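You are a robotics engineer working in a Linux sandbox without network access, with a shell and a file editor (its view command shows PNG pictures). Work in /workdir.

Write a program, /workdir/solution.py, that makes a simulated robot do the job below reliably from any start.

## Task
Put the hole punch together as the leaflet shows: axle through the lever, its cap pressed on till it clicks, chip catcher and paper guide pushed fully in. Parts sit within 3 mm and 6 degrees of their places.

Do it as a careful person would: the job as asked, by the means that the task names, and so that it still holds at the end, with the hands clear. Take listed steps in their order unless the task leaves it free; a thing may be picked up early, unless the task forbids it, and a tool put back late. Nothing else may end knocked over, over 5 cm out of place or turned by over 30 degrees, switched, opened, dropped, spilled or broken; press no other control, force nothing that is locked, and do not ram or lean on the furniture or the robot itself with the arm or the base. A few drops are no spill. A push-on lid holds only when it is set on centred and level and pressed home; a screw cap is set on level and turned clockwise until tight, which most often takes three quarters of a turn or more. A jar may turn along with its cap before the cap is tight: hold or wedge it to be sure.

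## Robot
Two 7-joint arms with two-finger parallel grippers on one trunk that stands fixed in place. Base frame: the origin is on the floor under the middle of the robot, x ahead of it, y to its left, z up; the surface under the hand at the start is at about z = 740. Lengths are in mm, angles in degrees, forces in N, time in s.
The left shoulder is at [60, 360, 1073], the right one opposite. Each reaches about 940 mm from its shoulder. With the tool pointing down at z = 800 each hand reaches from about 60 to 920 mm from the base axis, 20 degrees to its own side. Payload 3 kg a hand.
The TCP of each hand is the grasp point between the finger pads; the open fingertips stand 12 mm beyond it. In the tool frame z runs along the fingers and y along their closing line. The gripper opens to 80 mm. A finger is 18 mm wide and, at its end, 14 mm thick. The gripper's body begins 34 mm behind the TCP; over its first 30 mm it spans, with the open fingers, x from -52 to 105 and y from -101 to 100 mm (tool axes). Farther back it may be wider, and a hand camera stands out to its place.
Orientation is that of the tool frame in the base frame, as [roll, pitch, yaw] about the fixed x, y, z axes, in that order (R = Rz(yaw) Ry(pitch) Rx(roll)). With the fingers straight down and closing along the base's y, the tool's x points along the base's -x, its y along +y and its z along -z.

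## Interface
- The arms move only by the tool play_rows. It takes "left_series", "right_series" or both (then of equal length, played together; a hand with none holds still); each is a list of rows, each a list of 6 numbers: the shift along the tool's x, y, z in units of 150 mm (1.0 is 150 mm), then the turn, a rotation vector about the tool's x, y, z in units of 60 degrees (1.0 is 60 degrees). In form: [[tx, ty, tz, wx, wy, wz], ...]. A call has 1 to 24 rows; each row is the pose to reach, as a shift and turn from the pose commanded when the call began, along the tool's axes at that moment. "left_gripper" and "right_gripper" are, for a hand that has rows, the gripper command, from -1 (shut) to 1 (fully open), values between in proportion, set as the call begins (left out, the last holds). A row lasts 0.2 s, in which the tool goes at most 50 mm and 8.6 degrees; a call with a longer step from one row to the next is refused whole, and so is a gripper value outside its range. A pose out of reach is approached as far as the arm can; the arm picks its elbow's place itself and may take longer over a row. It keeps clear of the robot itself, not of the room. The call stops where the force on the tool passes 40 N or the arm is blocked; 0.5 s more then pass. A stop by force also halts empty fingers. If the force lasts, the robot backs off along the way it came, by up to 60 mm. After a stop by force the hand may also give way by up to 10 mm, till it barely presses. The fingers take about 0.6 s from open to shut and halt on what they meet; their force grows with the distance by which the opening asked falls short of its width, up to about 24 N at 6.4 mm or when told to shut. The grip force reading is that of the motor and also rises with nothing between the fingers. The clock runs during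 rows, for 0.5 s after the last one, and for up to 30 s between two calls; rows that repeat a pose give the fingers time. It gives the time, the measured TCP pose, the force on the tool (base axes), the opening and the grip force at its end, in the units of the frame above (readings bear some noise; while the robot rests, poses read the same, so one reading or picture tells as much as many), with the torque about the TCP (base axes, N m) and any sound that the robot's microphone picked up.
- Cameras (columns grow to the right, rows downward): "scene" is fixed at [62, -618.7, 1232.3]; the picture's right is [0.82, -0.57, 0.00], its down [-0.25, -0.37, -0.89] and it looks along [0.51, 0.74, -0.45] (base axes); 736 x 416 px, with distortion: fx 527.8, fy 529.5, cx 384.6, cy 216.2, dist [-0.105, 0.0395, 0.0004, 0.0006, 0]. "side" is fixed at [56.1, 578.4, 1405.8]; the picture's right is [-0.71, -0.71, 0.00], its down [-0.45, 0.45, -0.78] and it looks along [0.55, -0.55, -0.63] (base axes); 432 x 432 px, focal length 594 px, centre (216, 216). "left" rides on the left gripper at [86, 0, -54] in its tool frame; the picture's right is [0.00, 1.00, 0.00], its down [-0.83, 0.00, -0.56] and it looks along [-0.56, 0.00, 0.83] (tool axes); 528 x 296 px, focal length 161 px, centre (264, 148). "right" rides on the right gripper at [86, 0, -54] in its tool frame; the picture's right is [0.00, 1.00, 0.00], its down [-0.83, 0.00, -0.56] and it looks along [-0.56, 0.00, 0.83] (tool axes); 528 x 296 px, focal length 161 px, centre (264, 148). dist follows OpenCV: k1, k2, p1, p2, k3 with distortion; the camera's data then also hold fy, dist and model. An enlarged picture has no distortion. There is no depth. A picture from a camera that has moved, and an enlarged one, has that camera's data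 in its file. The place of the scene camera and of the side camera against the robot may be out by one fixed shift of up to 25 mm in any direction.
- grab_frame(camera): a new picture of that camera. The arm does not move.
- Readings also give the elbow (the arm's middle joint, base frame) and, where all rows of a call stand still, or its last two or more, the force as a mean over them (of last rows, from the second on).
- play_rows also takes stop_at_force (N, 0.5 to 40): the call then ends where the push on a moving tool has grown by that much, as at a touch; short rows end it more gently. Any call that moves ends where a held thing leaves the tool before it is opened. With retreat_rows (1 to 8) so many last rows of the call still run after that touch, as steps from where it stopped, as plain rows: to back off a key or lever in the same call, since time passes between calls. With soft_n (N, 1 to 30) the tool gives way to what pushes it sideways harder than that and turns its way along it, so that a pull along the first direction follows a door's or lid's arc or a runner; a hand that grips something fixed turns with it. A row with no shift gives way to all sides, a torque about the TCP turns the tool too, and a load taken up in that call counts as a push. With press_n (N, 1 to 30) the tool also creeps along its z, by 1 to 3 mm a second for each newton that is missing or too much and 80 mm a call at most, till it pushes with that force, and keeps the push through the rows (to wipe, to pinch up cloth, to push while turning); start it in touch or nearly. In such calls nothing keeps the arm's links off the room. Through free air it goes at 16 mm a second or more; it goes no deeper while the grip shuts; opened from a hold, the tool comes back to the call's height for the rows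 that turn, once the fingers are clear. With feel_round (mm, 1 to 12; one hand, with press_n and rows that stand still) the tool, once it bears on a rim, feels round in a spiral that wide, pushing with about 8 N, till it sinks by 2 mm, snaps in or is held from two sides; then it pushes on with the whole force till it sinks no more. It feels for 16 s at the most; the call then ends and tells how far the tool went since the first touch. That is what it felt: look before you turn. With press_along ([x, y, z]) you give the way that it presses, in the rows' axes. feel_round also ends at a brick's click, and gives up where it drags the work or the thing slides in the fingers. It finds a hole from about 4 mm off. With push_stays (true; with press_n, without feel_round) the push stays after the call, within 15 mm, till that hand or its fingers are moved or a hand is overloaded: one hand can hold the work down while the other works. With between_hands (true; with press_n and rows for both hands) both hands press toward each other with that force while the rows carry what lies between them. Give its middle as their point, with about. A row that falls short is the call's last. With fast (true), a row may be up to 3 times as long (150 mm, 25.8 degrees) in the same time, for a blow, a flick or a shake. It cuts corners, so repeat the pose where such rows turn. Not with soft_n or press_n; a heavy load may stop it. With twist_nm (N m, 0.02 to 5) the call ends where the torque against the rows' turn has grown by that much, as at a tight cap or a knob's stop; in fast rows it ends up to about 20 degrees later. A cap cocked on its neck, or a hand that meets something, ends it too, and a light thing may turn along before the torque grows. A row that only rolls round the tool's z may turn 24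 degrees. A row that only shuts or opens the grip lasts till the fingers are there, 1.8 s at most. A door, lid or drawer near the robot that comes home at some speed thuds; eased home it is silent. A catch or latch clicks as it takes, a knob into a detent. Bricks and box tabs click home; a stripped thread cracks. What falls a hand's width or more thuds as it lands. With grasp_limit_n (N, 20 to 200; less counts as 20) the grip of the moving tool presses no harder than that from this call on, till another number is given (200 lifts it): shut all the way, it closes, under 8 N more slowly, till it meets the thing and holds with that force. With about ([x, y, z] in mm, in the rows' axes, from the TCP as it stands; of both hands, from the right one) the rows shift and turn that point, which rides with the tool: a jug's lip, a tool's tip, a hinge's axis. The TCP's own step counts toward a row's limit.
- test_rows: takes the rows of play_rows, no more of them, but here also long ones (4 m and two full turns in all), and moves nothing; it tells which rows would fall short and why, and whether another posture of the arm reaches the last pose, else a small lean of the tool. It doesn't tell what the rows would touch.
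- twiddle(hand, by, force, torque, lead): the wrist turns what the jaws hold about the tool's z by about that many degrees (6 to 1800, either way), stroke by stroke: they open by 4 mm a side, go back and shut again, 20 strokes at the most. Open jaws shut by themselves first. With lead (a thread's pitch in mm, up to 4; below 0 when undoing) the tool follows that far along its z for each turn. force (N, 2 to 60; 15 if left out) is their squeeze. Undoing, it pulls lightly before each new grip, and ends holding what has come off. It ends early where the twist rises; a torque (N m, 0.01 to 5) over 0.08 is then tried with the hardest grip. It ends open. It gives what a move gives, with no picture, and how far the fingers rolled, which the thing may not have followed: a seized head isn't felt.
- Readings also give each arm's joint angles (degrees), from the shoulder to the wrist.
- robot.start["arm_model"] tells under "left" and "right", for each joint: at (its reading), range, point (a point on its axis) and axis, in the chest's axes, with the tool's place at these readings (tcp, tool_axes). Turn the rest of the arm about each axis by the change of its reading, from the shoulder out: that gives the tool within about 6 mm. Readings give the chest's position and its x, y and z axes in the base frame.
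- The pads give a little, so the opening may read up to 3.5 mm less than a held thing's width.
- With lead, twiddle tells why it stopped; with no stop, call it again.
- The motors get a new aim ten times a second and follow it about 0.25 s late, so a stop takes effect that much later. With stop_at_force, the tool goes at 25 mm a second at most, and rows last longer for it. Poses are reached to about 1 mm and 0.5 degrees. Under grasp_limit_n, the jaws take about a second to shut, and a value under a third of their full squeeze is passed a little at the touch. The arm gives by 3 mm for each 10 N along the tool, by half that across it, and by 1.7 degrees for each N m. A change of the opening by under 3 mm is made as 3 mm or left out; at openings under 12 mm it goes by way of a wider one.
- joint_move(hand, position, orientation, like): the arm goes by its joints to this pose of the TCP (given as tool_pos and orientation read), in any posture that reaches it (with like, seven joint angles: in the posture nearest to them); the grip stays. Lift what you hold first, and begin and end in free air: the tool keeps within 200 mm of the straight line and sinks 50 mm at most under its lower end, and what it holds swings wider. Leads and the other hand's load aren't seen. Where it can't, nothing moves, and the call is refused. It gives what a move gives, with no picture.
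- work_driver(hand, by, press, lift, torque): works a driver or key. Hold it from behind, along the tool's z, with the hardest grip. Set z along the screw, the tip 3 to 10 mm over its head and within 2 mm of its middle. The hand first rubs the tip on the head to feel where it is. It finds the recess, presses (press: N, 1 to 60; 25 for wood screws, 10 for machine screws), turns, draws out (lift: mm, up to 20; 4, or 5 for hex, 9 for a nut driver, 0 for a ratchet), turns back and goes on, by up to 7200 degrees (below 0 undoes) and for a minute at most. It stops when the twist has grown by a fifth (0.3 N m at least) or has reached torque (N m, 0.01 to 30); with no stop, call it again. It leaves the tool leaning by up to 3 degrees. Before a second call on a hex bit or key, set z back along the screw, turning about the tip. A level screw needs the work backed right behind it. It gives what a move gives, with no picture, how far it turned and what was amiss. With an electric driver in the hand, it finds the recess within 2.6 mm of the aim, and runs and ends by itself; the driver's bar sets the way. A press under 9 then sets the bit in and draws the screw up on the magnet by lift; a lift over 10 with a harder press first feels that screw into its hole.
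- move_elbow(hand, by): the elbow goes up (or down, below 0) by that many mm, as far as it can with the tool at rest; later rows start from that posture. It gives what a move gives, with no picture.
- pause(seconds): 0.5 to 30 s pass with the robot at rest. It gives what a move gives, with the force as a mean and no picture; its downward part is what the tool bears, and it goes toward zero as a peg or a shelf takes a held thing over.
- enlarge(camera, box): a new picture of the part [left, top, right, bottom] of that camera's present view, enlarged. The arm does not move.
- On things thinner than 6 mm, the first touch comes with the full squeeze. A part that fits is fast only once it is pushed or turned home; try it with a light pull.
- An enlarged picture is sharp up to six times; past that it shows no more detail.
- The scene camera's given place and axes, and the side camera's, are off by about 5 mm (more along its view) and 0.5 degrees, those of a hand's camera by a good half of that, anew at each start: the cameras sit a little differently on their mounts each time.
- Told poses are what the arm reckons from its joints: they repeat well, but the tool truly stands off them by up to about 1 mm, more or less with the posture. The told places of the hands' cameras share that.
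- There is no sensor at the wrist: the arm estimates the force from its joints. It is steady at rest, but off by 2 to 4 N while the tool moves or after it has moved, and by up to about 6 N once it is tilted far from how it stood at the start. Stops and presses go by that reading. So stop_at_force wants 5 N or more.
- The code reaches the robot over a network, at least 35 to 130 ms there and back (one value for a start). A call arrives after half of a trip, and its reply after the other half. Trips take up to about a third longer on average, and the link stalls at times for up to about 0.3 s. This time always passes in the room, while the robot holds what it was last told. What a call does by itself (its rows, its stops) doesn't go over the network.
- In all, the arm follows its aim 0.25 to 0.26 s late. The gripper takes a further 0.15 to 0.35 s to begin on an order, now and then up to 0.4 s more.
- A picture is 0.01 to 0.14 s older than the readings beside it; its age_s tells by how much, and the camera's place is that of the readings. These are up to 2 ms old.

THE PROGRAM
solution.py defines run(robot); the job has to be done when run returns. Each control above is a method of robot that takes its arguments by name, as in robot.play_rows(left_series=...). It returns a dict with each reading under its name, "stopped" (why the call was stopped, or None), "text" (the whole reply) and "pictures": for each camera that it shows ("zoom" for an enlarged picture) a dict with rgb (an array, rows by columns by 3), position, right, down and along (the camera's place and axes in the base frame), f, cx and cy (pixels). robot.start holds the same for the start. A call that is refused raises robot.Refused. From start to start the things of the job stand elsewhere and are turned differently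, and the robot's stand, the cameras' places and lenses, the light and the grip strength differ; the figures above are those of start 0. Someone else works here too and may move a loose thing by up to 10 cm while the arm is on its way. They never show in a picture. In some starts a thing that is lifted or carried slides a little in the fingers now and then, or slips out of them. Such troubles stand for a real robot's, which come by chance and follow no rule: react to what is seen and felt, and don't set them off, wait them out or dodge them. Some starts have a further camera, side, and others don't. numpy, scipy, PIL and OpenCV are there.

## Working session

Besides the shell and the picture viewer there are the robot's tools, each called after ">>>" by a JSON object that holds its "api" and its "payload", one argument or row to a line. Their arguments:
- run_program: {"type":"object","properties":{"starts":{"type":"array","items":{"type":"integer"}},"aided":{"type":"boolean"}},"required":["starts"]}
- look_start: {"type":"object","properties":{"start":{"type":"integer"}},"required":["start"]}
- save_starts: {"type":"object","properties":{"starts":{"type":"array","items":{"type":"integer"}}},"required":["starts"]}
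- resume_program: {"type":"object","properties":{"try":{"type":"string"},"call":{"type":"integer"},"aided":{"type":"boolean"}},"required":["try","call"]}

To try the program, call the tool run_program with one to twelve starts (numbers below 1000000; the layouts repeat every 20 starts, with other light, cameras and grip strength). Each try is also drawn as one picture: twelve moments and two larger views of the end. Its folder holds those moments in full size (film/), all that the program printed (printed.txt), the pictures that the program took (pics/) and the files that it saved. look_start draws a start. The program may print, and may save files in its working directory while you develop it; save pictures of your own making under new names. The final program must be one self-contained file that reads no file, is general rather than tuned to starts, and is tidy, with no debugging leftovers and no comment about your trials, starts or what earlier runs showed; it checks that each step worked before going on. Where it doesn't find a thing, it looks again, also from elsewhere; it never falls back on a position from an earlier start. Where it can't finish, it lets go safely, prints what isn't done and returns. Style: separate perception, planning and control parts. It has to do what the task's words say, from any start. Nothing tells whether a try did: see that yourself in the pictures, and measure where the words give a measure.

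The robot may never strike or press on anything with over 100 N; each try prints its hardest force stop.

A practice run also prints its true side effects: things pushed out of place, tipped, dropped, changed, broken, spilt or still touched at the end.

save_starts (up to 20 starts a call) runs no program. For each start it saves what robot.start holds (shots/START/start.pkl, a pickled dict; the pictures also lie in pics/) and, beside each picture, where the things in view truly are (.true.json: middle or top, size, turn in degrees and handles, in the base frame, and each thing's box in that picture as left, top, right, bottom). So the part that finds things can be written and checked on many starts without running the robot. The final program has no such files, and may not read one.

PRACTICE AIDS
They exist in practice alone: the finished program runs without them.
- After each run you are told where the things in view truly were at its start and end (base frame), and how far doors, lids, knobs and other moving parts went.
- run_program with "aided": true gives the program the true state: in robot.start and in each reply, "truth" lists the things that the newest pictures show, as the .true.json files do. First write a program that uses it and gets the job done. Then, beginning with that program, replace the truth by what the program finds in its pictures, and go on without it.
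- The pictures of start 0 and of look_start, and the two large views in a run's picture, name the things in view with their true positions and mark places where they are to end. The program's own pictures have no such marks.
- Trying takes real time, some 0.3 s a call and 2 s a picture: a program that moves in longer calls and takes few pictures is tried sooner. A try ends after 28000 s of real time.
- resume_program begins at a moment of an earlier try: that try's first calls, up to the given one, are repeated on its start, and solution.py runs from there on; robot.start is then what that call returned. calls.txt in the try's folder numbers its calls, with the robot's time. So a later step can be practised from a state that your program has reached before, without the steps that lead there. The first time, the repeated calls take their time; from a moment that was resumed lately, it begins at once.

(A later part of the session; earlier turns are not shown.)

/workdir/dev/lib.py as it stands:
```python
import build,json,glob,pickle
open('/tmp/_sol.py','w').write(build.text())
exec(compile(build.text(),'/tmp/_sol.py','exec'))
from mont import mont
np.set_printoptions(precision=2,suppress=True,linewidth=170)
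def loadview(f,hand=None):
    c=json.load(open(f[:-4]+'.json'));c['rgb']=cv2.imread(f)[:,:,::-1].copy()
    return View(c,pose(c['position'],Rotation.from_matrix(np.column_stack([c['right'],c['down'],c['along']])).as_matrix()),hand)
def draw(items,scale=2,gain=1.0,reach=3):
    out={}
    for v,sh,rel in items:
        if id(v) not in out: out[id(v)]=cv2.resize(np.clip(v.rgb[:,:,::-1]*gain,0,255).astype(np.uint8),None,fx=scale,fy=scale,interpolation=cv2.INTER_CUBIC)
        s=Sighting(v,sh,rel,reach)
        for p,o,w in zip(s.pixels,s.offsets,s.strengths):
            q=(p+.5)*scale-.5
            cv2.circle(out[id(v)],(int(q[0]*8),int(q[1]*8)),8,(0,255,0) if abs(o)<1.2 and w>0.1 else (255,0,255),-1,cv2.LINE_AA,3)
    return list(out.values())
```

```bash
cd /workdir/dev; W=190 ./tf 037_start210 | head -120; cat ld.py; cat show.py
```

```text
[0|0] cwd /workdir/runs/037_start210 [588.9, 203.8, 1114.0]
[38|197] survey [730.28 -14.7 748.13 0. 0. -0.05] lever[760 188 770] 0.48 catcher[446 -43 753] 0.51 guide[607 230 762] 0.56 axle[805 -192 766] 0.39 pin[771 -298 754] 0.51 pin[683 -145 754] 0
[45|239] inspect spring True [646.83 142.5 758.13] axis [0. 0. 1.] share 0.43
[45|242] plan spring right 0.6 [647 142 766] lean11@36 yaw36 -> [745 -55 811] lean11@18 yaw18 g[18. 0. 0.] short 0
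[48|255] MISS right [1.96 1.11 1.17 0.1 0.15 -0.] [-1.2 1.9 2.] q[34 56 9 77 -13 37 12] d[7 -9 5] gap 242
[54|264] shut right 13.0 28.8
[57|275] call right {} stopped: stopped in row 12 [] [744. -55.6 846.2] F [-2.2 0.9 1.4] Fo [0.3 0.6 0.8] w 0.0
[57|275] SETBACK a move was stopped: stopped in row 12 (right hand): the held thing left the tool; the commanded pose is now the measured one
[76|351] survey [730.1 -14.89 748.13 0. 0. -0.03] lever[760 186 770] 0.60 catcher[446 -43 753] 0.48 guide[606 229 762] 0.56 axle[805 -192 766] 0.42 pin[771 -298 754] 0.51 pin[683 -144 754] 0
[83|395] inspect spring True [722.4 72.29 758.13] axis [0. 0. 1.] share 0.36
[83|399] plan spring left 0.6 [721 77 764] lean11@-72 yaw-72 -> [740 -55 809] lean11@-0 yaw-0 g[16. 0. 5.] short 0
[91|417] shut left 13.6 28.5
[99|447] measure dframe [0.82 0.51 1.47 -0.06 0.11 0.07] dload [1.31 -0. -1.42 0.01 0.02 -0.] part [13.15 -39.91 65.16 -0. 0. 1.] 0.28
[107|462] measure dframe [-0.04 -0.06 -0.09 0.01 -0. 0.02] dload [-0. 0. -0. 0. 0. -0.] part [14.38 -40.14 52.43 0. -0.01 1.] 0.23
[115|478] measure dframe [0.03 0.06 -0.1 0.02 0.01 0.03] dload [-0. 0. -0. 0. -0. -0.] part [15.06 -40.11 46.15 0. 0. 1.] 0.22
[124|506] examine spring short 0.0 share 0.45 [0. 0. 0. 0. 0. 0.]
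[143|571] survey [730.25 -14.67 748.13 0. 0. -0.01] lever[761 187 770] 0.60 catcher[447 -42 753] 0.48 guide[606 229 762] 0.58 axle[805 -192 767] 0.37 pin[771 -297 754] 0.49 pin[683 -143 754]
[148|608] inspect spring False [746.34 368.87 750.13] axis [0. 0. 1.] share 0.09
[153|624] SETBACK the spring is not on its seat
[153|624] examine spring short 0.0 share 0.10 [0.01 0.12 -0.03 -0. 0.02 -0.]
[158|633] search_at [750.11 80.48 748.13] []
[163|641] search_at [705.31 -4.63 769.13] [(array([743.37, 23.17, 802.73]), np.float64(0.33), 11)]
[169|664] inspect spring False [744.28 26.88 802.73] axis [0. 0. 1.] share 0.22
[177|685] search_at [705.36 -24.63 769.13] [(array([722.27, -3.41, 779.23]), np.float64(0.34), 10)]
[185|713] inspect spring False [718.73 4.64 776.09] axis [-0.49 0.87 -0.] share 0.19
[190|720] search_at [840.28 10.7 748.13] []
[198|742] search_at [840.4 -39.3 748.13] []
[203|749] search_at [750.57 -109.52 748.13] []
[209|760] search_at [770.04 -14.69 748.13] []
[216|777] search_at [770.09 165.31 748.13] []
[222|790] search_at [590.04 -14.65 748.13] []
[228|803] search_at [590.09 165.35 748.13] []
[235|819] search_at [770. -194.69 748.13] []
[242|835] search_at [770.13 345.31 748.13] []
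[248|848] search_at [590. -194.65 748.13] []
[254|863] search_at [590.13 345.35 748.13] []
[260|879] search_at [410.04 -14.6 748.13] [(array([286.95, 87.07, 746.78]), np.float64(0.34), 20)]
[262|888] MISS left [1.84 -1.86 0.37 0.21 0. 0.29] [-1. 0.5 1.] q[17 11 34 146 -13 43 2] d[18 -6 4] gap 285
[267|899] inspect spring False [281.63 94.23 750.13] axis [0. 0. 1.] share 0.07
[273|913] search_at [410.09 165.4 748.13] []
[279|924] search_at [410. -194.6 748.13] [(array([293.31, -88.15, 750.56]), np.float64(0.25), 7)]
[285|942] inspect spring False [295.78 -75.13 750.13] axis [0. 0. 1.] share 0.06
[291|951] search_at [410.13 345.4 748.13] [(array([308.8 , 296.02, 749.11]), np.float64(0.41), 4)]
[297|969] inspect spring False [310.34 305.47 750.13] axis [0. 0. 1.] share 0.09
[303|980] search_at [769.96 -374.69 748.13] []
[308|991] search_at [589.96 -374.65 748.13] [(array([624.21, -529.46, 746.96]), np.float64(0.32), 17)]
[314|1011] inspect spring False [627.08 -517.85 746.99] axis [0.26 0.96 0.] share 0.11
[319|1023] search_at [409.96 -374.6 748.13] []
[319|1023] SETBACK no spring is to be found
[338|1094] survey [730.13 -14.66 748.13 0. 0. 0.01] lever[760 187 770] 0.59 catcher[446 -43 753] 0.49 guide[606 230 762] 0.56 axle[805 -192 766] 0.39 pin[771 -298 754] 0.51 pin[683 -145 754]
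[344|1130] examine spring short 0.0 share 0.45 [0. 0. 0. 0. 0. 0.]
[363|1199] survey [730.22 -14.71 748.13 0. 0. -0.02] lever[760 186 770] 0.59 catcher[446 -43 753] 0.51 guide[606 230 762] 0.57 axle[805 -192 766] 0.40 pin[771 -298 754] 0.51 pin[683 -143 754
[370|1240] inspect spring False [654.1 -507.39 746.98] axis [-0.86 0.52 -0.] share 0.10
[376|1258] SETBACK the spring is not on its seat
[376|1258] examine spring short 0.0 share 0.09 [-0.01 0.12 -0.03 -0. 0.02 0.01]
[382|1269] search_at [750.26 80.47 748.13] []
[387|1277] search_at [705.38 -4.59 769.13] [(array([743.58, 23.75, 802.73]), np.float64(0.37), 14)]
[393|1298] inspect spring True [745.27 23.68 802.73] axis [0. 0. 1.] share 0.27
[393|1300] plan spring left 0.6 [745 24 811] lean11@-0 yaw-0 -> [745 25 811] lean11@-18 yaw-18 g[18. 0. 0.] short 0
[397|1311] SETBACK the spring is no longer there
[398|1315] straighten left q[37 -31 -38 136 -24 85 -15] d[-40 -16 16] gap 584
[417|1374] survey [730.04 -14.85 748.13 0. 0. 0.03] lever[759 187 770] 0.56 catcher[446 -43 753] 0.48 guide[607 229 762] 0.57 axle[805 -192 766] 0.40 pin[771 -298 754] 0.49 pin[683 -143 754]
[423|1408] examine spring short 0.0 share 0.43 [0. 0. 0. 0. 0. 0.]
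[431|1429] inspect spring True [745.66 24.94 802.73] axis [0. 0. 1.] share 0.26
[431|1432] plan spring left 0.6 [746 25 811] lean11@-18 yaw-18 -> [745 25 811] lean11@-18 yaw-18 g[18. 0. 0.] short 0
[435|1443] SETBACK the spring is no longer there
[436|1447] straighten left q[30 -28 -33 136 -21 83 -18] d[-35 -14 13] gap 531
[438|1451] MISS right [-1.91 -0.43 1.76 -0.04 0.2 0.37] [-1.2 0.1 0.] q[-10 40 41 58 -16 109 26] d[39 -20 11] gap 467
[455|1500] survey [730. -14.79 748.13 0. 0. -0.06] lever[759 186 770] 0.61 catcher[446 -43 753] 0.48 guide[607 230 762] 0.59 axle[804 -192 766] 0.39 pin[770 -298 754] 0.48 pin[683 -145 754] 
[462|1538] examine spring short 0.0 share 0.46 [0. 0. 0. 0. 0. 0.]
[470|1562] inspect spring True [746.88 25.56 802.73] axis [0. 0. 1.] share 0.27
[470|1564] plan spring left 0.6 [747 26 811] lean11@-0 yaw-0 -> [745 25 811] lean11@-18 yaw-18 g[18. 0. 0.] short 0
[479|1583] shut left 0.0 22.4
[480|1584] SETBACK the spring is not gripped
[481|1588] straighten left q[36 -30 -38 135 -23 85 -15] d[-40 -16 16] gap 623
[500|1646] survey [730.34 -14.63 748.13 0. 0. -0.03] lever[760 187 770] 0.61 catcher[446 -43 753] 0.48 guide[607 230 762] 0.58 axle[805 -192 766] 0.40 pin[771 -298 754] 0.48 pin[683 -143 754
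[506|1682] examine spring short 0.0 share 0.45 [0. 0. 0. 0. 0. 0.]
[514|1705] inspect spring False [744.67 23.25 798.73] axis [0. 0. 1.] share 0.26
[533|1764] survey [730.15 -14.58 748.13 0. 0. -0.06] lever[760 187 770] 0.61 catcher[446 -42 753] 0.49 guide[607 230 762] 0.57 axle[805 -192 766] 0.41 pin[770 -298 754] 0.49 pin[683 -143 754
[539|1801] SETBACK the spring is not on its seat
[539|1801] examine spring short 0.0 share 0.10 [-1.06 0.11 0.07 -0. 0.02 -0.]
[544|1810] search_at [705.23 -4.54 769.13] []
[552|1831] search_at [705.26 -24.54 769.13] [(array([721.82, -3.51, 779.23]), np.float64(0.32), 8)]
[560|1856] inspect spring False [721.08 -1.39 776.08] axis [-0.5 0.87 -0.] share 0.18
[566|1868] search_at [750.1 80.53 748.13] []
[571|1876] search_at [840.21 10.67 748.13] []
[579|1897] search_at [840.29 -39.33 748.13] []
[584|1904] search_at [750.4 -109.47 748.13] []
[590|1914] search_at [770.04 -14.69 748.13] []
[596|1927] search_at [770.09 165.31 748.13] []
[597|1932] MISS left [0.24 2.3 1.1 -0.05 -0.1 0.19] [-0.4 -0.4 0.5] q[-33 -25 22 137 0 78 -39] d[20 7 -7] gap 534
[598|1937] MISS right [-0.19 -0.43 2.58 0.21 0.3 0.29] [-1.6 -2.9 1.3] q[35 39 -4 82 6 76 9] d[-9 5 -3] gap 307
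[602|1939] search_at [590.04 -14.65 748.13] []
[608|1950] search_at [590.09 165.35 748.13] []
[615|1965] search_at [770. -194.69 748.13] []
[621|1978] search_at [590. -194.65 748.13] []
[622|1982] straighten right q[44 -34 -44 135 -27 87 -11] d[-46 -20 20] gap 575
[628|1992] search_at [770.13 345.31 748.13] []
[634|2003] search_at [410.04 -14.6 748.13] [(array([287.38, 85.91, 747.]), np.float64(0.35), 21)]
[641|2023] inspect spring False [283.1 91.28 750.13] axis [0. 0. 1.] share 0.07
[647|2037] search_at [590.13 345.35 748.13] []
[652|2045] search_at [410.09 165.4 748.13] []
[658|2057] search_at [769.96 -374.69 748.13] [(array([721.43, -513.53, 750.49]), np.float64(0.26), 8)]
[664|2073] inspect spring False [723.71 -512.69 746.98] axis [0.02 1. 0.] share 0.09
[669|2080] search_at [410. -194.6 748.13] [(array([292.93, -78.84, 747.63]), np.float64(0.31), 17)]
[675|2096] inspect spring False [276.67 -76.96 746.98] axis [-0.85 0.53 -0.] share 0.10
[681|2111] search_at [589.96 -374.65 748.13] [(array([623.43, -536.78, 746.73]), np.float64(0.29), 12)]
[686|2128] inspect spring False [612.31 -538.27 746.98] axis [-0. 1. 0.] share 0.04
[692|2139] search_at [410.13 345.4 748.13] [(array([311.02, 294.74, 749.11]), np.float64(0.29), 2)]
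[698|2155] inspect spring False [306.76 303.57 746.98] axis [1. -0. 0.] share 0.08
[704|2166] search_at [409.96 -374.6 748.13] []
[704|2166] SETBACK no spring is to be found
from lib import *
def mkscene(t):
    sc=Scene();sc.frame,sc.board,sc.leaflet,sc.clutter,th=t
    for k,p,s in th:
        x=Thing(k,p);sc.things.append(x)
        if s: x.seat=min(SEATS[k],key=lambda q:np.linalg.norm((sc.frame@q.pose)[:3,3]-p[:3,3]))
    return sc
def mkviews(vs):
    return [View(v,v['camera'],v['tools'],v['station'],[(SHAPES[k] if isinstance(k,str) else fingers_shape(round(k)),p) for k,p in v['blockers']]) for v in vs]
def rl(run,name):
    f=sorted(glob.glob('/workdir/runs/'+run+'*/'+name+'*.pkl'))[-1];return pickle.load(open(f,'rb'))
def show(views,bodies,name='/tmp/m.png',cols=3):
    ims=[]
    for v in views:
        im=np.clip(v.rgb[:,:,::-1]*min(2.0,120/v.rgb.mean()),0,255).astype(np.uint8).copy()
        for b in bodies:
            s=Sighting(v,b.shape,b.carrier(v)@b.pose,0.3)
            for p,o,w in zip(s.pixels,s.offsets,s.strengths):
                cv2.circle(im,(int(p[0]*8),int(p[1]*8)),7,(0,255,0) if abs(o)<1.3 and w>0.1 else (255,0,255),-1,cv2.LINE_AA,3)
        ims.append(cv2.resize(im,(528,296))[::-1,::-1])
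    return ims
def sheet(ims,cols=3,name='/tmp/m.png'):
    ims=list(ims)+[0*ims[0]]*(-len(ims)%cols)
    cv2.imwrite(name,np.vstack([np.hstack(ims[i:i+cols]) for i in range(0,len(ims),cols)]))
def pic(run,n):
    f=glob.glob('/workdir/runs/%s*/pics/%03d_*.png'%(run,n))[0];c=json.load(open(f[:-4]+'.json'));c['rgb']=cv2.imread(f)[:,:,::-1].copy();return c
def told(c): return pose(c['position'],Rotation.from_matrix(np.column_stack([c['right'],c['down'],c['along']])).as_matrix())
import sys,glob,cv2,numpy as np
run=sorted(glob.glob('/workdir/runs/'+sys.argv[1]+'*'))[-1]
fs=[f for p in sys.argv[2:] for f in sorted(glob.glob(run+'/d'+p+'*.jpg'))]
tiles=[]
for f in fs:
    im=cv2.imread(f)
    for y in range(0,im.shape[0],296):
        for x in range(0,im.shape[1],528):
            t=im[y:y+296,x:x+528].copy()
            if t.mean()>2:
                cv2.putText(t,f.split('/')[-1][:-4],(3,14),0,0.5,(0,255,255),1);tiles.append(t)
cols=3 if len(tiles)>4 else 2
tiles+=[0*tiles[0]]*(-len(tiles)%cols)
cv2.imwrite('/tmp/m.png',np.vstack([np.hstack(tiles[i:i+cols]) for i in range(0,len(tiles),cols)]));print(len(tiles))
```

```bash
cd /workdir/dev; ls ../runs/037_start210 | grep -E '^(v|d)(1[5-9]|39|43|56)' | tr '\n' ' '; python3 show.py 037_start210 169 185 393 560
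```

```text
d153_spring.jpg d169_inspect_spring.jpg d185_inspect_spring.jpg d393_inspect_spring.jpg d397_spring.jpg d431_inspect_spring.jpg d435_spring.jpg d560_inspect_spring.jpg v153_examine.pkl v158_search.pkl v163_search.pkl v169_inspect.pkl v177_search.pkl v185_inspect.pkl v190_search.pkl v198_search.pkl v393_inspect.pkl v431_inspect.pkl v560_inspect.pkl v566_search.pkl 9
```

View /tmp/m.png

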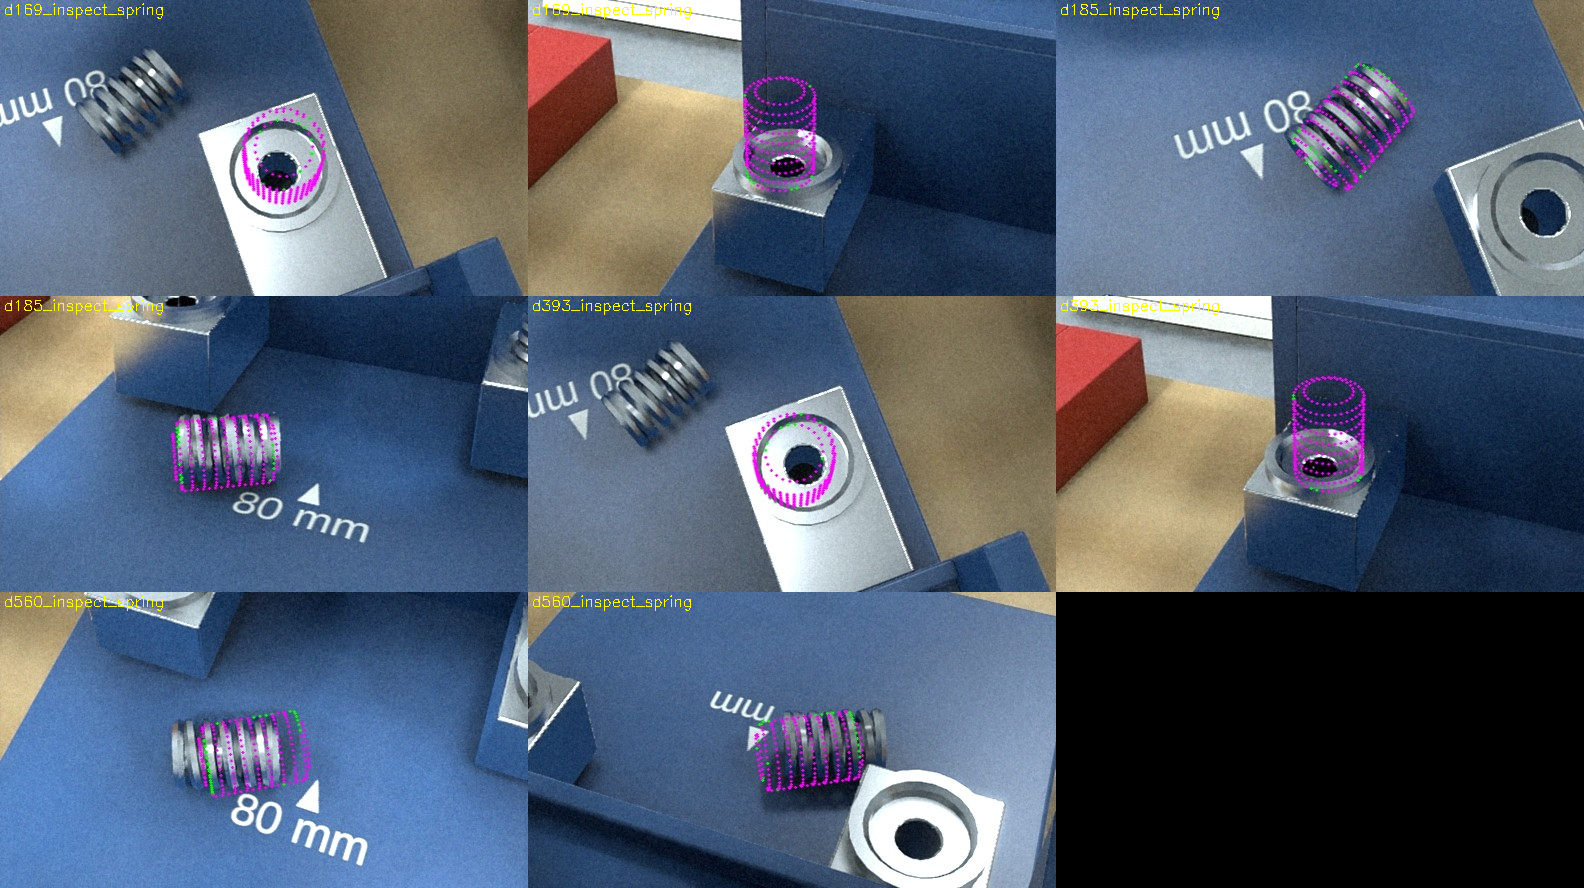

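```bash
cd /workdir/dev; cat src/20_edges.py; sed -n 1,60p src/12_parts.py
```

```text
# ======================================================================================================================
# Perception: pictures and the fitting of shapes to their edges
# ======================================================================================================================

CHANCE = 0.2
BATCH = 200
DRIFT, STEADY = np.repeat([1.0, 0.15], 3), np.repeat([0.2, 0.1], 3)


def sample(image, pixels):
    """The image's values at a two-dimensional array of pixels."""
    return cv2.remap(image, pixels.astype(np.float32), None, cv2.INTER_LINEAR, borderMode=cv2.BORDER_REPLICATE)


def tint(name, rgb):
    """Whether colours, balanced so that the table is grey, are of the named kind."""
    red, green, blue = np.moveaxis(rgb + 0.04, -1, 0)
    if name == "red":
        return (red > 1.7 * green) & (red > 1.7 * blue)
    if name == "gold":
        return (blue < 0.56 * green) & (green > 0.66 * red)
    if name == "blue":
        return (blue > 1.45 * red) & (blue > 1.15 * green)
    if name == "teal":
        return (green > 1.45 * red) & (blue < 1.15 * green)
    if name == "steel":
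        return (red < 1.35 * blue) & (green < 1.25 * blue)
    plain = np.abs(np.log(red / blue)) + np.abs(np.log(green ** 2 / red / blue)) < 0.42
    return plain & (green < 0.62) if name == "black" else plain


def grain(rgb):
    """How the grain of a picture grows with its brightness."""
    return np.sqrt(rgb.mean(axis=-1) + 8) / 8


def edge_field(rgb):
    """Each pixel's edge as a complex number: its strength (0 to 1), and twice the angle of its normal."""
    slopes = np.gradient(rgb, axis=1) + 1j * np.gradient(rgb, axis=0)
    doubled = (slopes ** 2).sum(axis=2) / grain(rgb) ** 2
    size = np.abs(doubled).astype(np.float32)
    field = doubled / (cv2.dilate(size, np.ones((3, 3))) + max(20 * np.median(size), 6))
    return (cv2.GaussianBlur(np.dstack([field.real, field.imag]), (0, 0), 0.7) @ (1, 1j)).astype(np.complex64)


def hidden(points, eye, blockers, own=None):
    """Whether any of the shapes, other than the points' own, lies between each point and the eye."""
    result = np.zeros(len(points), bool)
    rays = unit(points - eye)
    for shape, place in blockers:
        middle = apply(place, shape.middle) - eye
        near = np.flatnonzero(np.linalg.norm(np.cross(rays, middle), axis=1) < shape.extent)
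        if shape is not own and len(near):
            back = inverse(place)
            result[near] |= shape.hides(apply(back, points[near]), apply(back, eye))
    return result


class Layer:
    """An image in which edges are sought."""

    def __init__(self, rgb):
        self.rgb, self.fields = rgb, {}
        self.smooth = cv2.GaussianBlur(rgb, (0, 0), 0.8)
        slope = np.linalg.norm(cv2.blur(self.smooth[:, 2:] - self.smooth[:, :-2], (1, 5)), axis=2) / 2
        self.noise = max(float(np.percentile(slope / grain(self.smooth[:, 1:-1]), 40)), 0.3)

    def edges(self, shrink):
        """The edge field of the picture made smaller by a whole factor."""
        if shrink not in self.fields:
            height, width = np.array(self.rgb.shape[:2]) // shrink
            small = cv2.resize(self.rgb[:height * shrink, :width * shrink], (width, height), interpolation=cv2.INTER_AREA)
            self.fields[shrink] = edge_field(cv2.GaussianBlur(small, (0, 0), 0.8))
        return self.fields[shrink]

    def edges_near(self, pixels, normals, reach, stride):
        """Offsets and strengths (0 to 1) of the edges that cross each normal within a reach, at a stride of pixels."""
        if ("smooth", stride) not in self.fields:
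            self.fields["smooth", stride] = cv2.GaussianBlur(self.rgb, (0, 0), 0.8 * stride)
        count = int(np.ceil(reach / stride)) + 2
        steps = np.arange(-count, count + 1) * stride
        sideways = normals[:, None, ::-1] * (stride, -stride)
        lines = pixels[:, None] + normals[:, None] * steps[:, None]
        profile = sum(sample(self.fields["smooth", stride], lines + k * sideways) for k in (-2.4, -1.2, 0, 1.2, 2.4))
        slope = np.linalg.norm(profile[:, 2:] - profile[:, :-2], axis=2) / 10
        before, here, after = slope[:, :-2], slope[:, 1:-1], slope[:, 2:]
        peak = (here >= before) & (here > after)
        offsets = steps[2:-2] + np.where(peak, 0.5 * stride * (before - after) / np.minimum(before - 2 * here + after, -1e-6), 0)
        contrast = np.maximum(here / self.noise / grain(profile[:, 2:-2] / 5) - 1.8, 0)
        return offsets, peak * contrast / (contrast + 3)


class View(Layer):
    """A picture, its camera, and the shapes that are known to stand in its way.

    `tools` holds both hands' poses at that time; pictures from one posture of an arm have the same `station`.
    """

    def __init__(self, picture, camera=None, tools=None, station=None, blockers=()):
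        super().__init__(np.asarray(picture["rgb"], np.float32))
        self.camera, self.tools, self.station, self.blockers = camera, tools, station, blockers
        self.focal = picture["f"]
        self.centre = np.array([picture["cx"], picture["cy"]]) - 0.5
        self.size = np.array(self.rgb.shape[1::-1])

    @property
    def matte(self):
        """The picture without narrow gleams and with its brightness evened out, so that shadows fade and colours stay."""
        if "matte" not in self.fields:
            shade, disc = self.rgb.mean(axis=2), cv2.getStructuringElement(cv2.MORPH_ELLIPSE, (int(self.focal / 50) | 1,) * 2)
            dull = np.minimum(shade + 1, 1.1 * cv2.morphologyEx(cv2.GaussianBlur(shade, (0, 0), 0.7), cv2.MORPH_OPEN, disc) + 3)
            self.fields["matte"] = Layer(self.rgb * (dull / (shade + 1) * (110 / (dull + 10)) ** 0.65)[..., None])
        return self.fields["matte"]

    def tinted(self, name):
        if name not in self.fields:
            self.fields[name] = cv2.blur(tint(name, self.smooth / self.grey).astype(np.float32), (3, 3))
        return self.fields[name]

    def pixels(self, local):
        return self.centre + self.focal * local[..., :2] / np.maximum(local[..., 2:], 1e-3)

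    def project(self, points):
        return self.pixels(apply(inverse(self.camera), points))

    def holds(self, pixels, border=3):
        return np.all((pixels >= border) & (pixels <= self.size - 1 - border), axis=-1)

    def rays(self, pixels):
        flat = (np.asarray(pixels, float) - self.centre) / self.focal
        return unit(np.concatenate([flat, np.ones_like(flat[..., :1])], axis=-1) @ self.camera[:3, :3].T)

    def on_level(self, pixels, height):
        """Where the pixels' rays meet a horizontal plane."""
        rays, eye = self.rays(pixels), self.camera[:3, 3]
        return eye + rays * (height - eye[2]) / np.minimum(rays[..., 2:], -1e-3)

    def grey(self):
        """The colour that the most nearly neutral part of the picture has."""
        pixels = self.smooth[::6, ::6].reshape(-1, 3) + 1
        cast = np.ptp(np.log(pixels), axis=1)
        return np.median(pixels[cast <= max(0.3, np.percentile(cast, 10))], axis=0)


class Outline:
    """The edge samples of a shape that a view shows."""

    def __init__(self, view, shape, relative):
        """`relative` is the shape's pose in the camera's frame."""
        self.view, self.layer = view, view.matte if shape.shiny else view
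        self.shape, self.relative = shape, relative
        eye = inverse(relative)[:3, 3]
        points = shape.edge_points(eye)
        local = apply(relative, points)
        pixels = view.pixels(local)
        tangents = (view.pixels(local + 0.01 * shape.tangents @ relative[:3, :3].T) - pixels) / 0.01
        length = np.linalg.norm(tangents, axis=1) * local[:, 2] / view.focal
        chosen = np.flatnonzero(view.holds(pixels) & (local[:, 2] > 20) & (length > 0.25))
        chosen = chosen[~shape.hides(points[chosen], eye)]
        self.chosen = chosen[~hidden(apply(view.camera, local[chosen]), view.camera[:3, 3], view.blockers, shape)]
        self.points, self.pixels = points[self.chosen], pixels[self.chosen]
        self.normals = unit(tangents[self.chosen, ::-1] * (1, -1))
        self.sharp = self.chosen < shape.sharp
        self.lengths = length[self.chosen] * shape.spacing
        self.scale = view.focal / (np.median(local[self.chosen, 2]) if len(self.chosen) else 200)

    def slide(self, radius, colour=None):
        """Slides the outline by up to so many mm: the most evidence for it, the share of it seen there, and the shift."""
        if len(self.chosen) < 5:
            return 0.0, 0.0, np.zeros(2)
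        shrink = max(1, round(self.scale / 1.8))
        steps = np.arange(-int(radius * self.scale / shrink), int(radius * self.scale / shrink) + 1)
        shifts = np.array(list(itertools.product(steps, steps)))
        shares, length = self.edge_shares(self.pixels + shrink * shifts[:, None], shrink)
        if colour:
            filled, area = self.colour_shares(shifts * shrink, colour)
            shares = shares * np.minimum(1, filled / (0.45 if colour in ("grey", "steel") else 0.75))
            length = length + (0 if colour in ("grey", "steel") else 0.3 * area * filled)
        evidence = (shares - CHANCE) * length
        best = evidence.argmax()
        return evidence[best], shares[best], shifts[best] * shrink

    def colour_shares(self, shifts, colour):
        """For each shift, the share of the shape's area that has the colour; and that area."""
        cell = max(2.0, self.shape.extent / 15)
        local = apply(self.relative, self.shape.skin(cell))
        pixels = self.view.pixels(local)
        blocked = hidden(apply(self.view.camera, local), self.view.camera[:3, 3], self.view.blockers, self.shape)
        pixels = pixels[self.view.holds(pixels) & ~blocked]
        pixels = pixels[np.unique(np.round(pixels / self.scale / cell) @ (1, 1j), return_index=True)[1]]
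        if not len(pixels):
            return np.zeros(len(shifts)), 0.0
        pixels = pixels.mean(axis=0) + 0.92 * (pixels - pixels.mean(axis=0))
        return sample(self.view.tinted(colour), pixels + shifts[:, None]).mean(axis=1), len(pixels) * cell ** 2

    def weights(self):
        """How much each sample counts; samples that crowd on one line of the picture share its length."""
        apart = (self.pixels[:, None] - self.pixels) / self.scale
        twins = np.exp(-np.einsum("ijk,ik->ij", apart, self.normals) ** 2 - (apart ** 2).sum(axis=2) / 16)
        crowd = twins * (self.normals @ self.normals.T) ** 2 @ self.lengths / (4 * np.sqrt(np.pi))
        return self.lengths / np.maximum(crowd, 1)

    def edge_shares(self, pixels, shrink):
        """For each placing of the samples, the share of the outline that edges bear out; and the outline's length.

        Edges along and across the outline's main direction must both be there, so that a mere line counts little.
        """
        field, weights = self.layer.edges(shrink), self.weights
        spots = np.clip((pixels + 0.5) / shrink, 0, np.array(field.shape[::-1]) - 1).astype(int)
        doubled = (self.normals @ (1, -1j)) ** 2
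        lengthwise = (1 + np.cos(np.angle(doubled) - np.angle(weights @ doubled))) / 2
        support = (field[spots[..., 1], spots[..., 0]] * doubled).real
        shares = [np.maximum(support @ (weights * part), 0) / (weights @ part + 1) for part in (lengthwise, 1 - lengthwise)]
        length = weights @ np.where(self.sharp, 1, 0.4)
        return np.sqrt(shares[0] * shares[1]) * weights.sum() / max(length, 1e-6), length


class Sighting(Outline):
    """An outline with each sample matched to an edge of the picture."""

    def __init__(self, view, shape, relative, distance):
        """Edges are sought within the distance, in mm."""
        super().__init__(view, shape, relative)
        stride = max(1, round(2 * self.scale / shape.detail) / 2)
        self.reach = reach = max(distance * self.scale, 2.5 * stride)
        self.offsets = self.strengths = np.zeros(0)
        if len(self.chosen):
            offsets, strengths = self.layer.edges_near(self.pixels, self.normals, reach, stride)
            best = np.argmax(strengths * np.exp(-0.5 * (offsets / (0.6 * reach)) ** 2), axis=1)[:, None]
            self.offsets = np.take_along_axis(offsets, best, 1)[:, 0]
            self.strengths = np.take_along_axis(strengths, best, 1)[:, 0] * self.sharp

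    def misses(self, shape, relative):
        """How far, in pixels, the samples are from their edges with the shape at this pose."""
        points = shape.edge_points(inverse(relative)[:3, 3], self.chosen)
        moved = self.view.pixels(apply(relative, points)) - self.pixels
        return np.sum(moved * self.normals, axis=1) - self.offsets


def fit_edges(arrange, spreads, distances, start=None):
    """Finds the numbers that lay shapes onto the edges of pictures.

    `arrange(numbers)` lists (view, shape, pose in the camera's frame); `spreads` tell how far from zero each number
    is expected to be; `distances` are how far edges are sought in each round.
    """
    spreads = np.asarray(spreads, float)
    numbers = np.zeros(len(spreads)) if start is None else np.array(start, float)
    for distance in distances:
        items = arrange(numbers)
        sightings = [Sighting(*item, distance) for item in items]
        misses = np.concatenate([-s.offsets for s in sightings])
        strengths = np.concatenate([s.strengths * s.shape.trust for s in sightings])
        reach = np.concatenate([np.full(len(s.offsets), s.reach) for s in sightings])
        columns = []
        for probe in np.eye(len(numbers)) * 0.01:
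            moved = [s.misses(new[1], new[2]) if new[1] is not old[1] or np.any(new[2] != old[2]) else -s.offsets
                     for s, old, new in zip(sightings, items, arrange(numbers + probe))]
            columns.append((np.concatenate(moved) - misses) / 0.01)
        slopes = np.array(columns).T
        step = np.zeros(len(numbers))
        for scale in (0.8, 0.45, 0.3):
            weights = strengths / (1 + ((misses + slopes @ step) / (scale * reach)) ** 2) ** 2 / (0.7 + 0.35 * reach) ** 2
            normal = slopes.T @ (slopes * weights[:, None]) + np.diag(spreads ** -2.0)
            step = -np.linalg.solve(normal, slopes.T @ (weights * misses) + numbers / spreads ** 2)
        numbers = numbers + step
    return numbers


def grid(limits, steps):
    axes = [np.arange(-int(limit / step), int(limit / step) + 1) * step for limit, step in zip(limits, steps)]
    return np.array(list(itertools.product(*axes)))


class Body:
    """A shape whose pose is sought; with a hand, the pose is relative to that hand's tool.

    The spreads tell how far it may be off along and about the axes of the base, at the shape's middle, or of the tool.
    """

    def __init__(self, shape, place, spreads, hand=None):
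        self.shape, self.pose, self.spreads, self.hand = shape, place, spreads, hand

    def moved(self, six):
        pivot = np.zeros(3) if self.hand else apply(self.pose, self.shape.middle)
        return shifted(nudge(six) @ shifted(self.pose, -pivot), pivot)

    def carrier(self, view):
        """The frame in which the pose is given, as seen from the view's camera."""
        return inverse(view.camera) @ (view.tools[self.hand] if self.hand else np.eye(4))

    def outline(self, view):
        return Outline(view, self.shape, self.carrier(view) @ self.pose)

    def search(self, views, limits, steps, blur, doubt=0.05):
        """Tries a grid of poses, as `choose` does; `doubt` is the share of the evidence that is lost at each limit."""
        sixes = grid(limits, steps)
        weights = np.exp(-doubt * np.sum((sixes / np.maximum(limits, 1)) ** 2, axis=1))
        return self.choose(views, np.array([self.moved(six) for six in sixes]), blur, weights)

    def choose(self, views, poses, blur, weights=1.0):
        """Moves to the best of the poses; edges count within about `blur` mm.

        Returns the three best that are well apart, each with the evidence for it.
        """
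        evidence, found = np.zeros(len(poses)), []
        for view in views:
            outline = self.outline(view)
            for first in range(0, len(poses), BATCH) if len(outline.chosen) >= 5 else ():
                relative = self.carrier(view) @ poses[first:first + BATCH]
                pixels = view.pixels(outline.points @ relative[:, :3, :3].transpose(0, 2, 1) + relative[:, None, :3, 3])
                shares, length = outline.edge_shares(pixels, max(1, round(outline.scale * blur / 1.5)))
                evidence[first:first + BATCH] += shares * length
        evidence, corners = evidence * weights, poses[:, :3] @ np.insert(self.shape.corners[::3], 3, 1, axis=1).T
        while len(found) < 3 and evidence.max() >= 0:
            best = evidence.argmax()
            found.append((poses[best], evidence[best]))
            evidence[np.linalg.norm(corners - corners[best], axis=1).max(axis=1) < 3 * blur] = -1
        self.pose = found[0][0]
        return found

    def has_slid(self, before, after):
        """Whether the edges on the body differ between two pictures from the camera of the hand that holds it."""
        points = apply(self.pose, self.shape.skin(max(1.0, self.shape.extent / 40)))
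        for view in (before, after):
            local = apply(self.carrier(view), points)
            blocked = hidden(apply(view.camera, local), view.camera[:3, 3], view.blockers, self.shape)
            points = points[view.holds(view.pixels(local)) & ~blocked]
        if len(points) < 20:
            return True

        def edges(view, slide):
            local = apply(self.carrier(view) @ nudge(slide), points)
            shrink = max(1, round(view.focal / np.median(local[:, 2]) / 3))
            field = view.edges(shrink)
            return unit(sample(np.dstack([field.real, field.imag]), (view.pixels(local)[None] + 0.5) / shrink - 0.5).ravel())

        slides = [(x, 0, z, 0, swing, 0) for x, z, swing in itertools.product((0, -1.5, 1.5), (0, -1.5, 1.5), (0, -2, 2))]
        likeness = np.array([edges(after, slide) for slide in slides]) @ edges(before, slides[0])
        return likeness[0] < max(0.55, likeness.max() - 0.04)

    def support(self, views):
        """The length of the outline that the pictures bear out, and the length that is in view."""
        outlines = [self.outline(view) for view in views]
        lengths = [outline.lengths.sum() for outline in outlines]
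        return np.dot([outline.slide(0.6)[1] for outline in outlines], lengths), max(sum(lengths), 30)

    def share(self, views):
        """The share of the visible outline that the pictures bear out."""
        return operator.truediv(*self.support(views))


def register(views, body, trusted):
    """Shifts the body, and the camera of each station but the trusted one, until all views show it in one place."""
    outlines, views, shifts = [body.outline(view) for view in views], [copy.copy(view) for view in views], {}
    for station in {view.station for view in views}:
        best = max((outline for outline in outlines if outline.view.station == station), key=lambda o: o.lengths.sum())
        evidence, _, shift = best.slide(4.0)
        shifts[station] = (evidence > 5) * best.view.camera[:3, :2] @ shift / best.scale
    body.pose = shifted(body.pose, shifts[trusted])
    for view in views:
        view.camera = shifted(view.camera, shifts[trusted] - shifts[view.station])
    return views


def refine(views, bodies, distances, trusted=None):
    """Fits bodies to pictures together, and returns the views with their cameras corrected.

    A camera's place is off a little with each posture of its arm; the trusted station is the reference.
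    """
    stations = list(dict.fromkeys(view.station for view in views))
    carriers = [[body.carrier(view) for body in bodies] for view in views]

    def arrange(numbers):
        sixes = numbers.reshape(-1, 6)
        places = [body.moved(six) for body, six in zip(bodies, sixes)]
        drifts = dict(zip(stations, map(nudge, sixes[len(bodies):])))
        return [(view, body.shape, drifts[view.station] @ carrier @ place)
                for view, row in zip(views, carriers) for body, carrier, place in zip(bodies, row, places)]

    spreads = [body.spreads for body in bodies] + [STEADY if station == trusted else DRIFT for station in stations]
    sixes = fit_edges(arrange, np.concatenate(spreads), distances).reshape(-1, 6)
    for body, six in zip(bodies, sixes):
        body.pose = body.moved(six)
    views = [copy.copy(view) for view in views]
    for view in views:
        view.camera = view.camera @ inverse(nudge(sixes[len(bodies) + stations.index(view.station)]))
    return views

# The frame's origin is under its middle, with x toward its back. A loose part's x runs from its leading tip to the end
# by which it is held, and its z is up.

def section(x, half_width, bottom, top, lean=0.0):
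    return [(x + lean, -half_width, bottom), (x + lean, half_width, bottom), (x, half_width, top), (x, -half_width, top)]


def frame_shape():
    shape = Shape(3.0)
    shape.box((-75, 75), (-61, 61), (0, 21.1))
    shape.box((40, 75), (-55, 55), (21.1, 67))
    shape.box((40, 43.2), (-55, 55), (67, 70.8))
    shape.box((71, 75), (-55, 55), (67, 73.6))
    for side in (-1, 1):
        shape.box((40, 75), (side * 55, side * 61), (21.1, 94))
        shape.box((2.9, 40), (side * 28.1, side * 52.1), (25, 44.6))
        shape.circle((57, side * 55, 79.1), Y, 4.6)
        shape.circle((57, side * 61, 79.1), Y, 4.6)
        shape.circle((15, side * 40, 44.6), Z, 3.1)
        shape.circle((15, side * 40, 48), Z, 9)
        shape.circle((15, side * 40, 48), Z, 11.25)
    shape.outline([(-0.7, -61, 4), (30.7, -61, 4), (30.7, -61, 15.8), (-0.7, -61, 15.8)])
    shape.outline([(-50.3, 61, 4), (-36.5, 61, 4), (-36.5, 61, 15.7), (-50.3, 61, 15.7)])
    return shape.finish()


def headed_rod_shape(radius, length, head_radius, head_length, chamfer, spacing):
    shape = Shape(spacing, shiny=True)
    shape.round((0, 0, 0), (2.7, 0, 0), 1.3, radius, rims=(True, False))
    shape.round((2.7, 0, 0), (length - head_length, 0, 0), radius, rims=(False, True))
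    shape.round((length - head_length, 0, 0), (length - chamfer, 0, 0), head_radius, rims=(True, chamfer > 0.5))
    shape.round((length - chamfer, 0, 0), (length, 0, 0), head_radius, head_radius - chamfer, edges=False)
    shape.circle((length, 0, 0), X, head_radius - chamfer)
    return shape.finish()


def spring_shape():
    shape = Shape(1.2, detail=2.2, trust=0.05)
    shape.round((1, 0, 0), (19, 0, 0), 6.85)
    for x, end in ((1, 0), (19, 20)):
        shape.round((x, 0, 0), (end, 0, 0), 6.7, 5.8, edges=False)
        shape.circle((end, 0, 0), X, 4.8)
    for x in np.linspace(3, 17, 7):
        shape.stripe((x, 0, 0), X, 6.85)
    return shape.finish()


def cap_shape():
    shape = Shape(1.2)
    shape.round((0, 0, 0), (16.8, 0, 0), 8.9, rims=(True, False))
    shape.round((16.8, 0, 0), (17.8, 0, 0), 8.9, 7.8, rims=(False, True))
    shape.circle((0, 0, 0), X, 4.6)
    return shape.finish()


def lever_shape():
    shape = Shape(3.0)
    shape.box((-12.9, 12.9), (-53.9, 53.9), (-12, 11.6))
    shape.box((12.9, 52.1), (-53.9, 53.9), (-3.8, 11.6))
```

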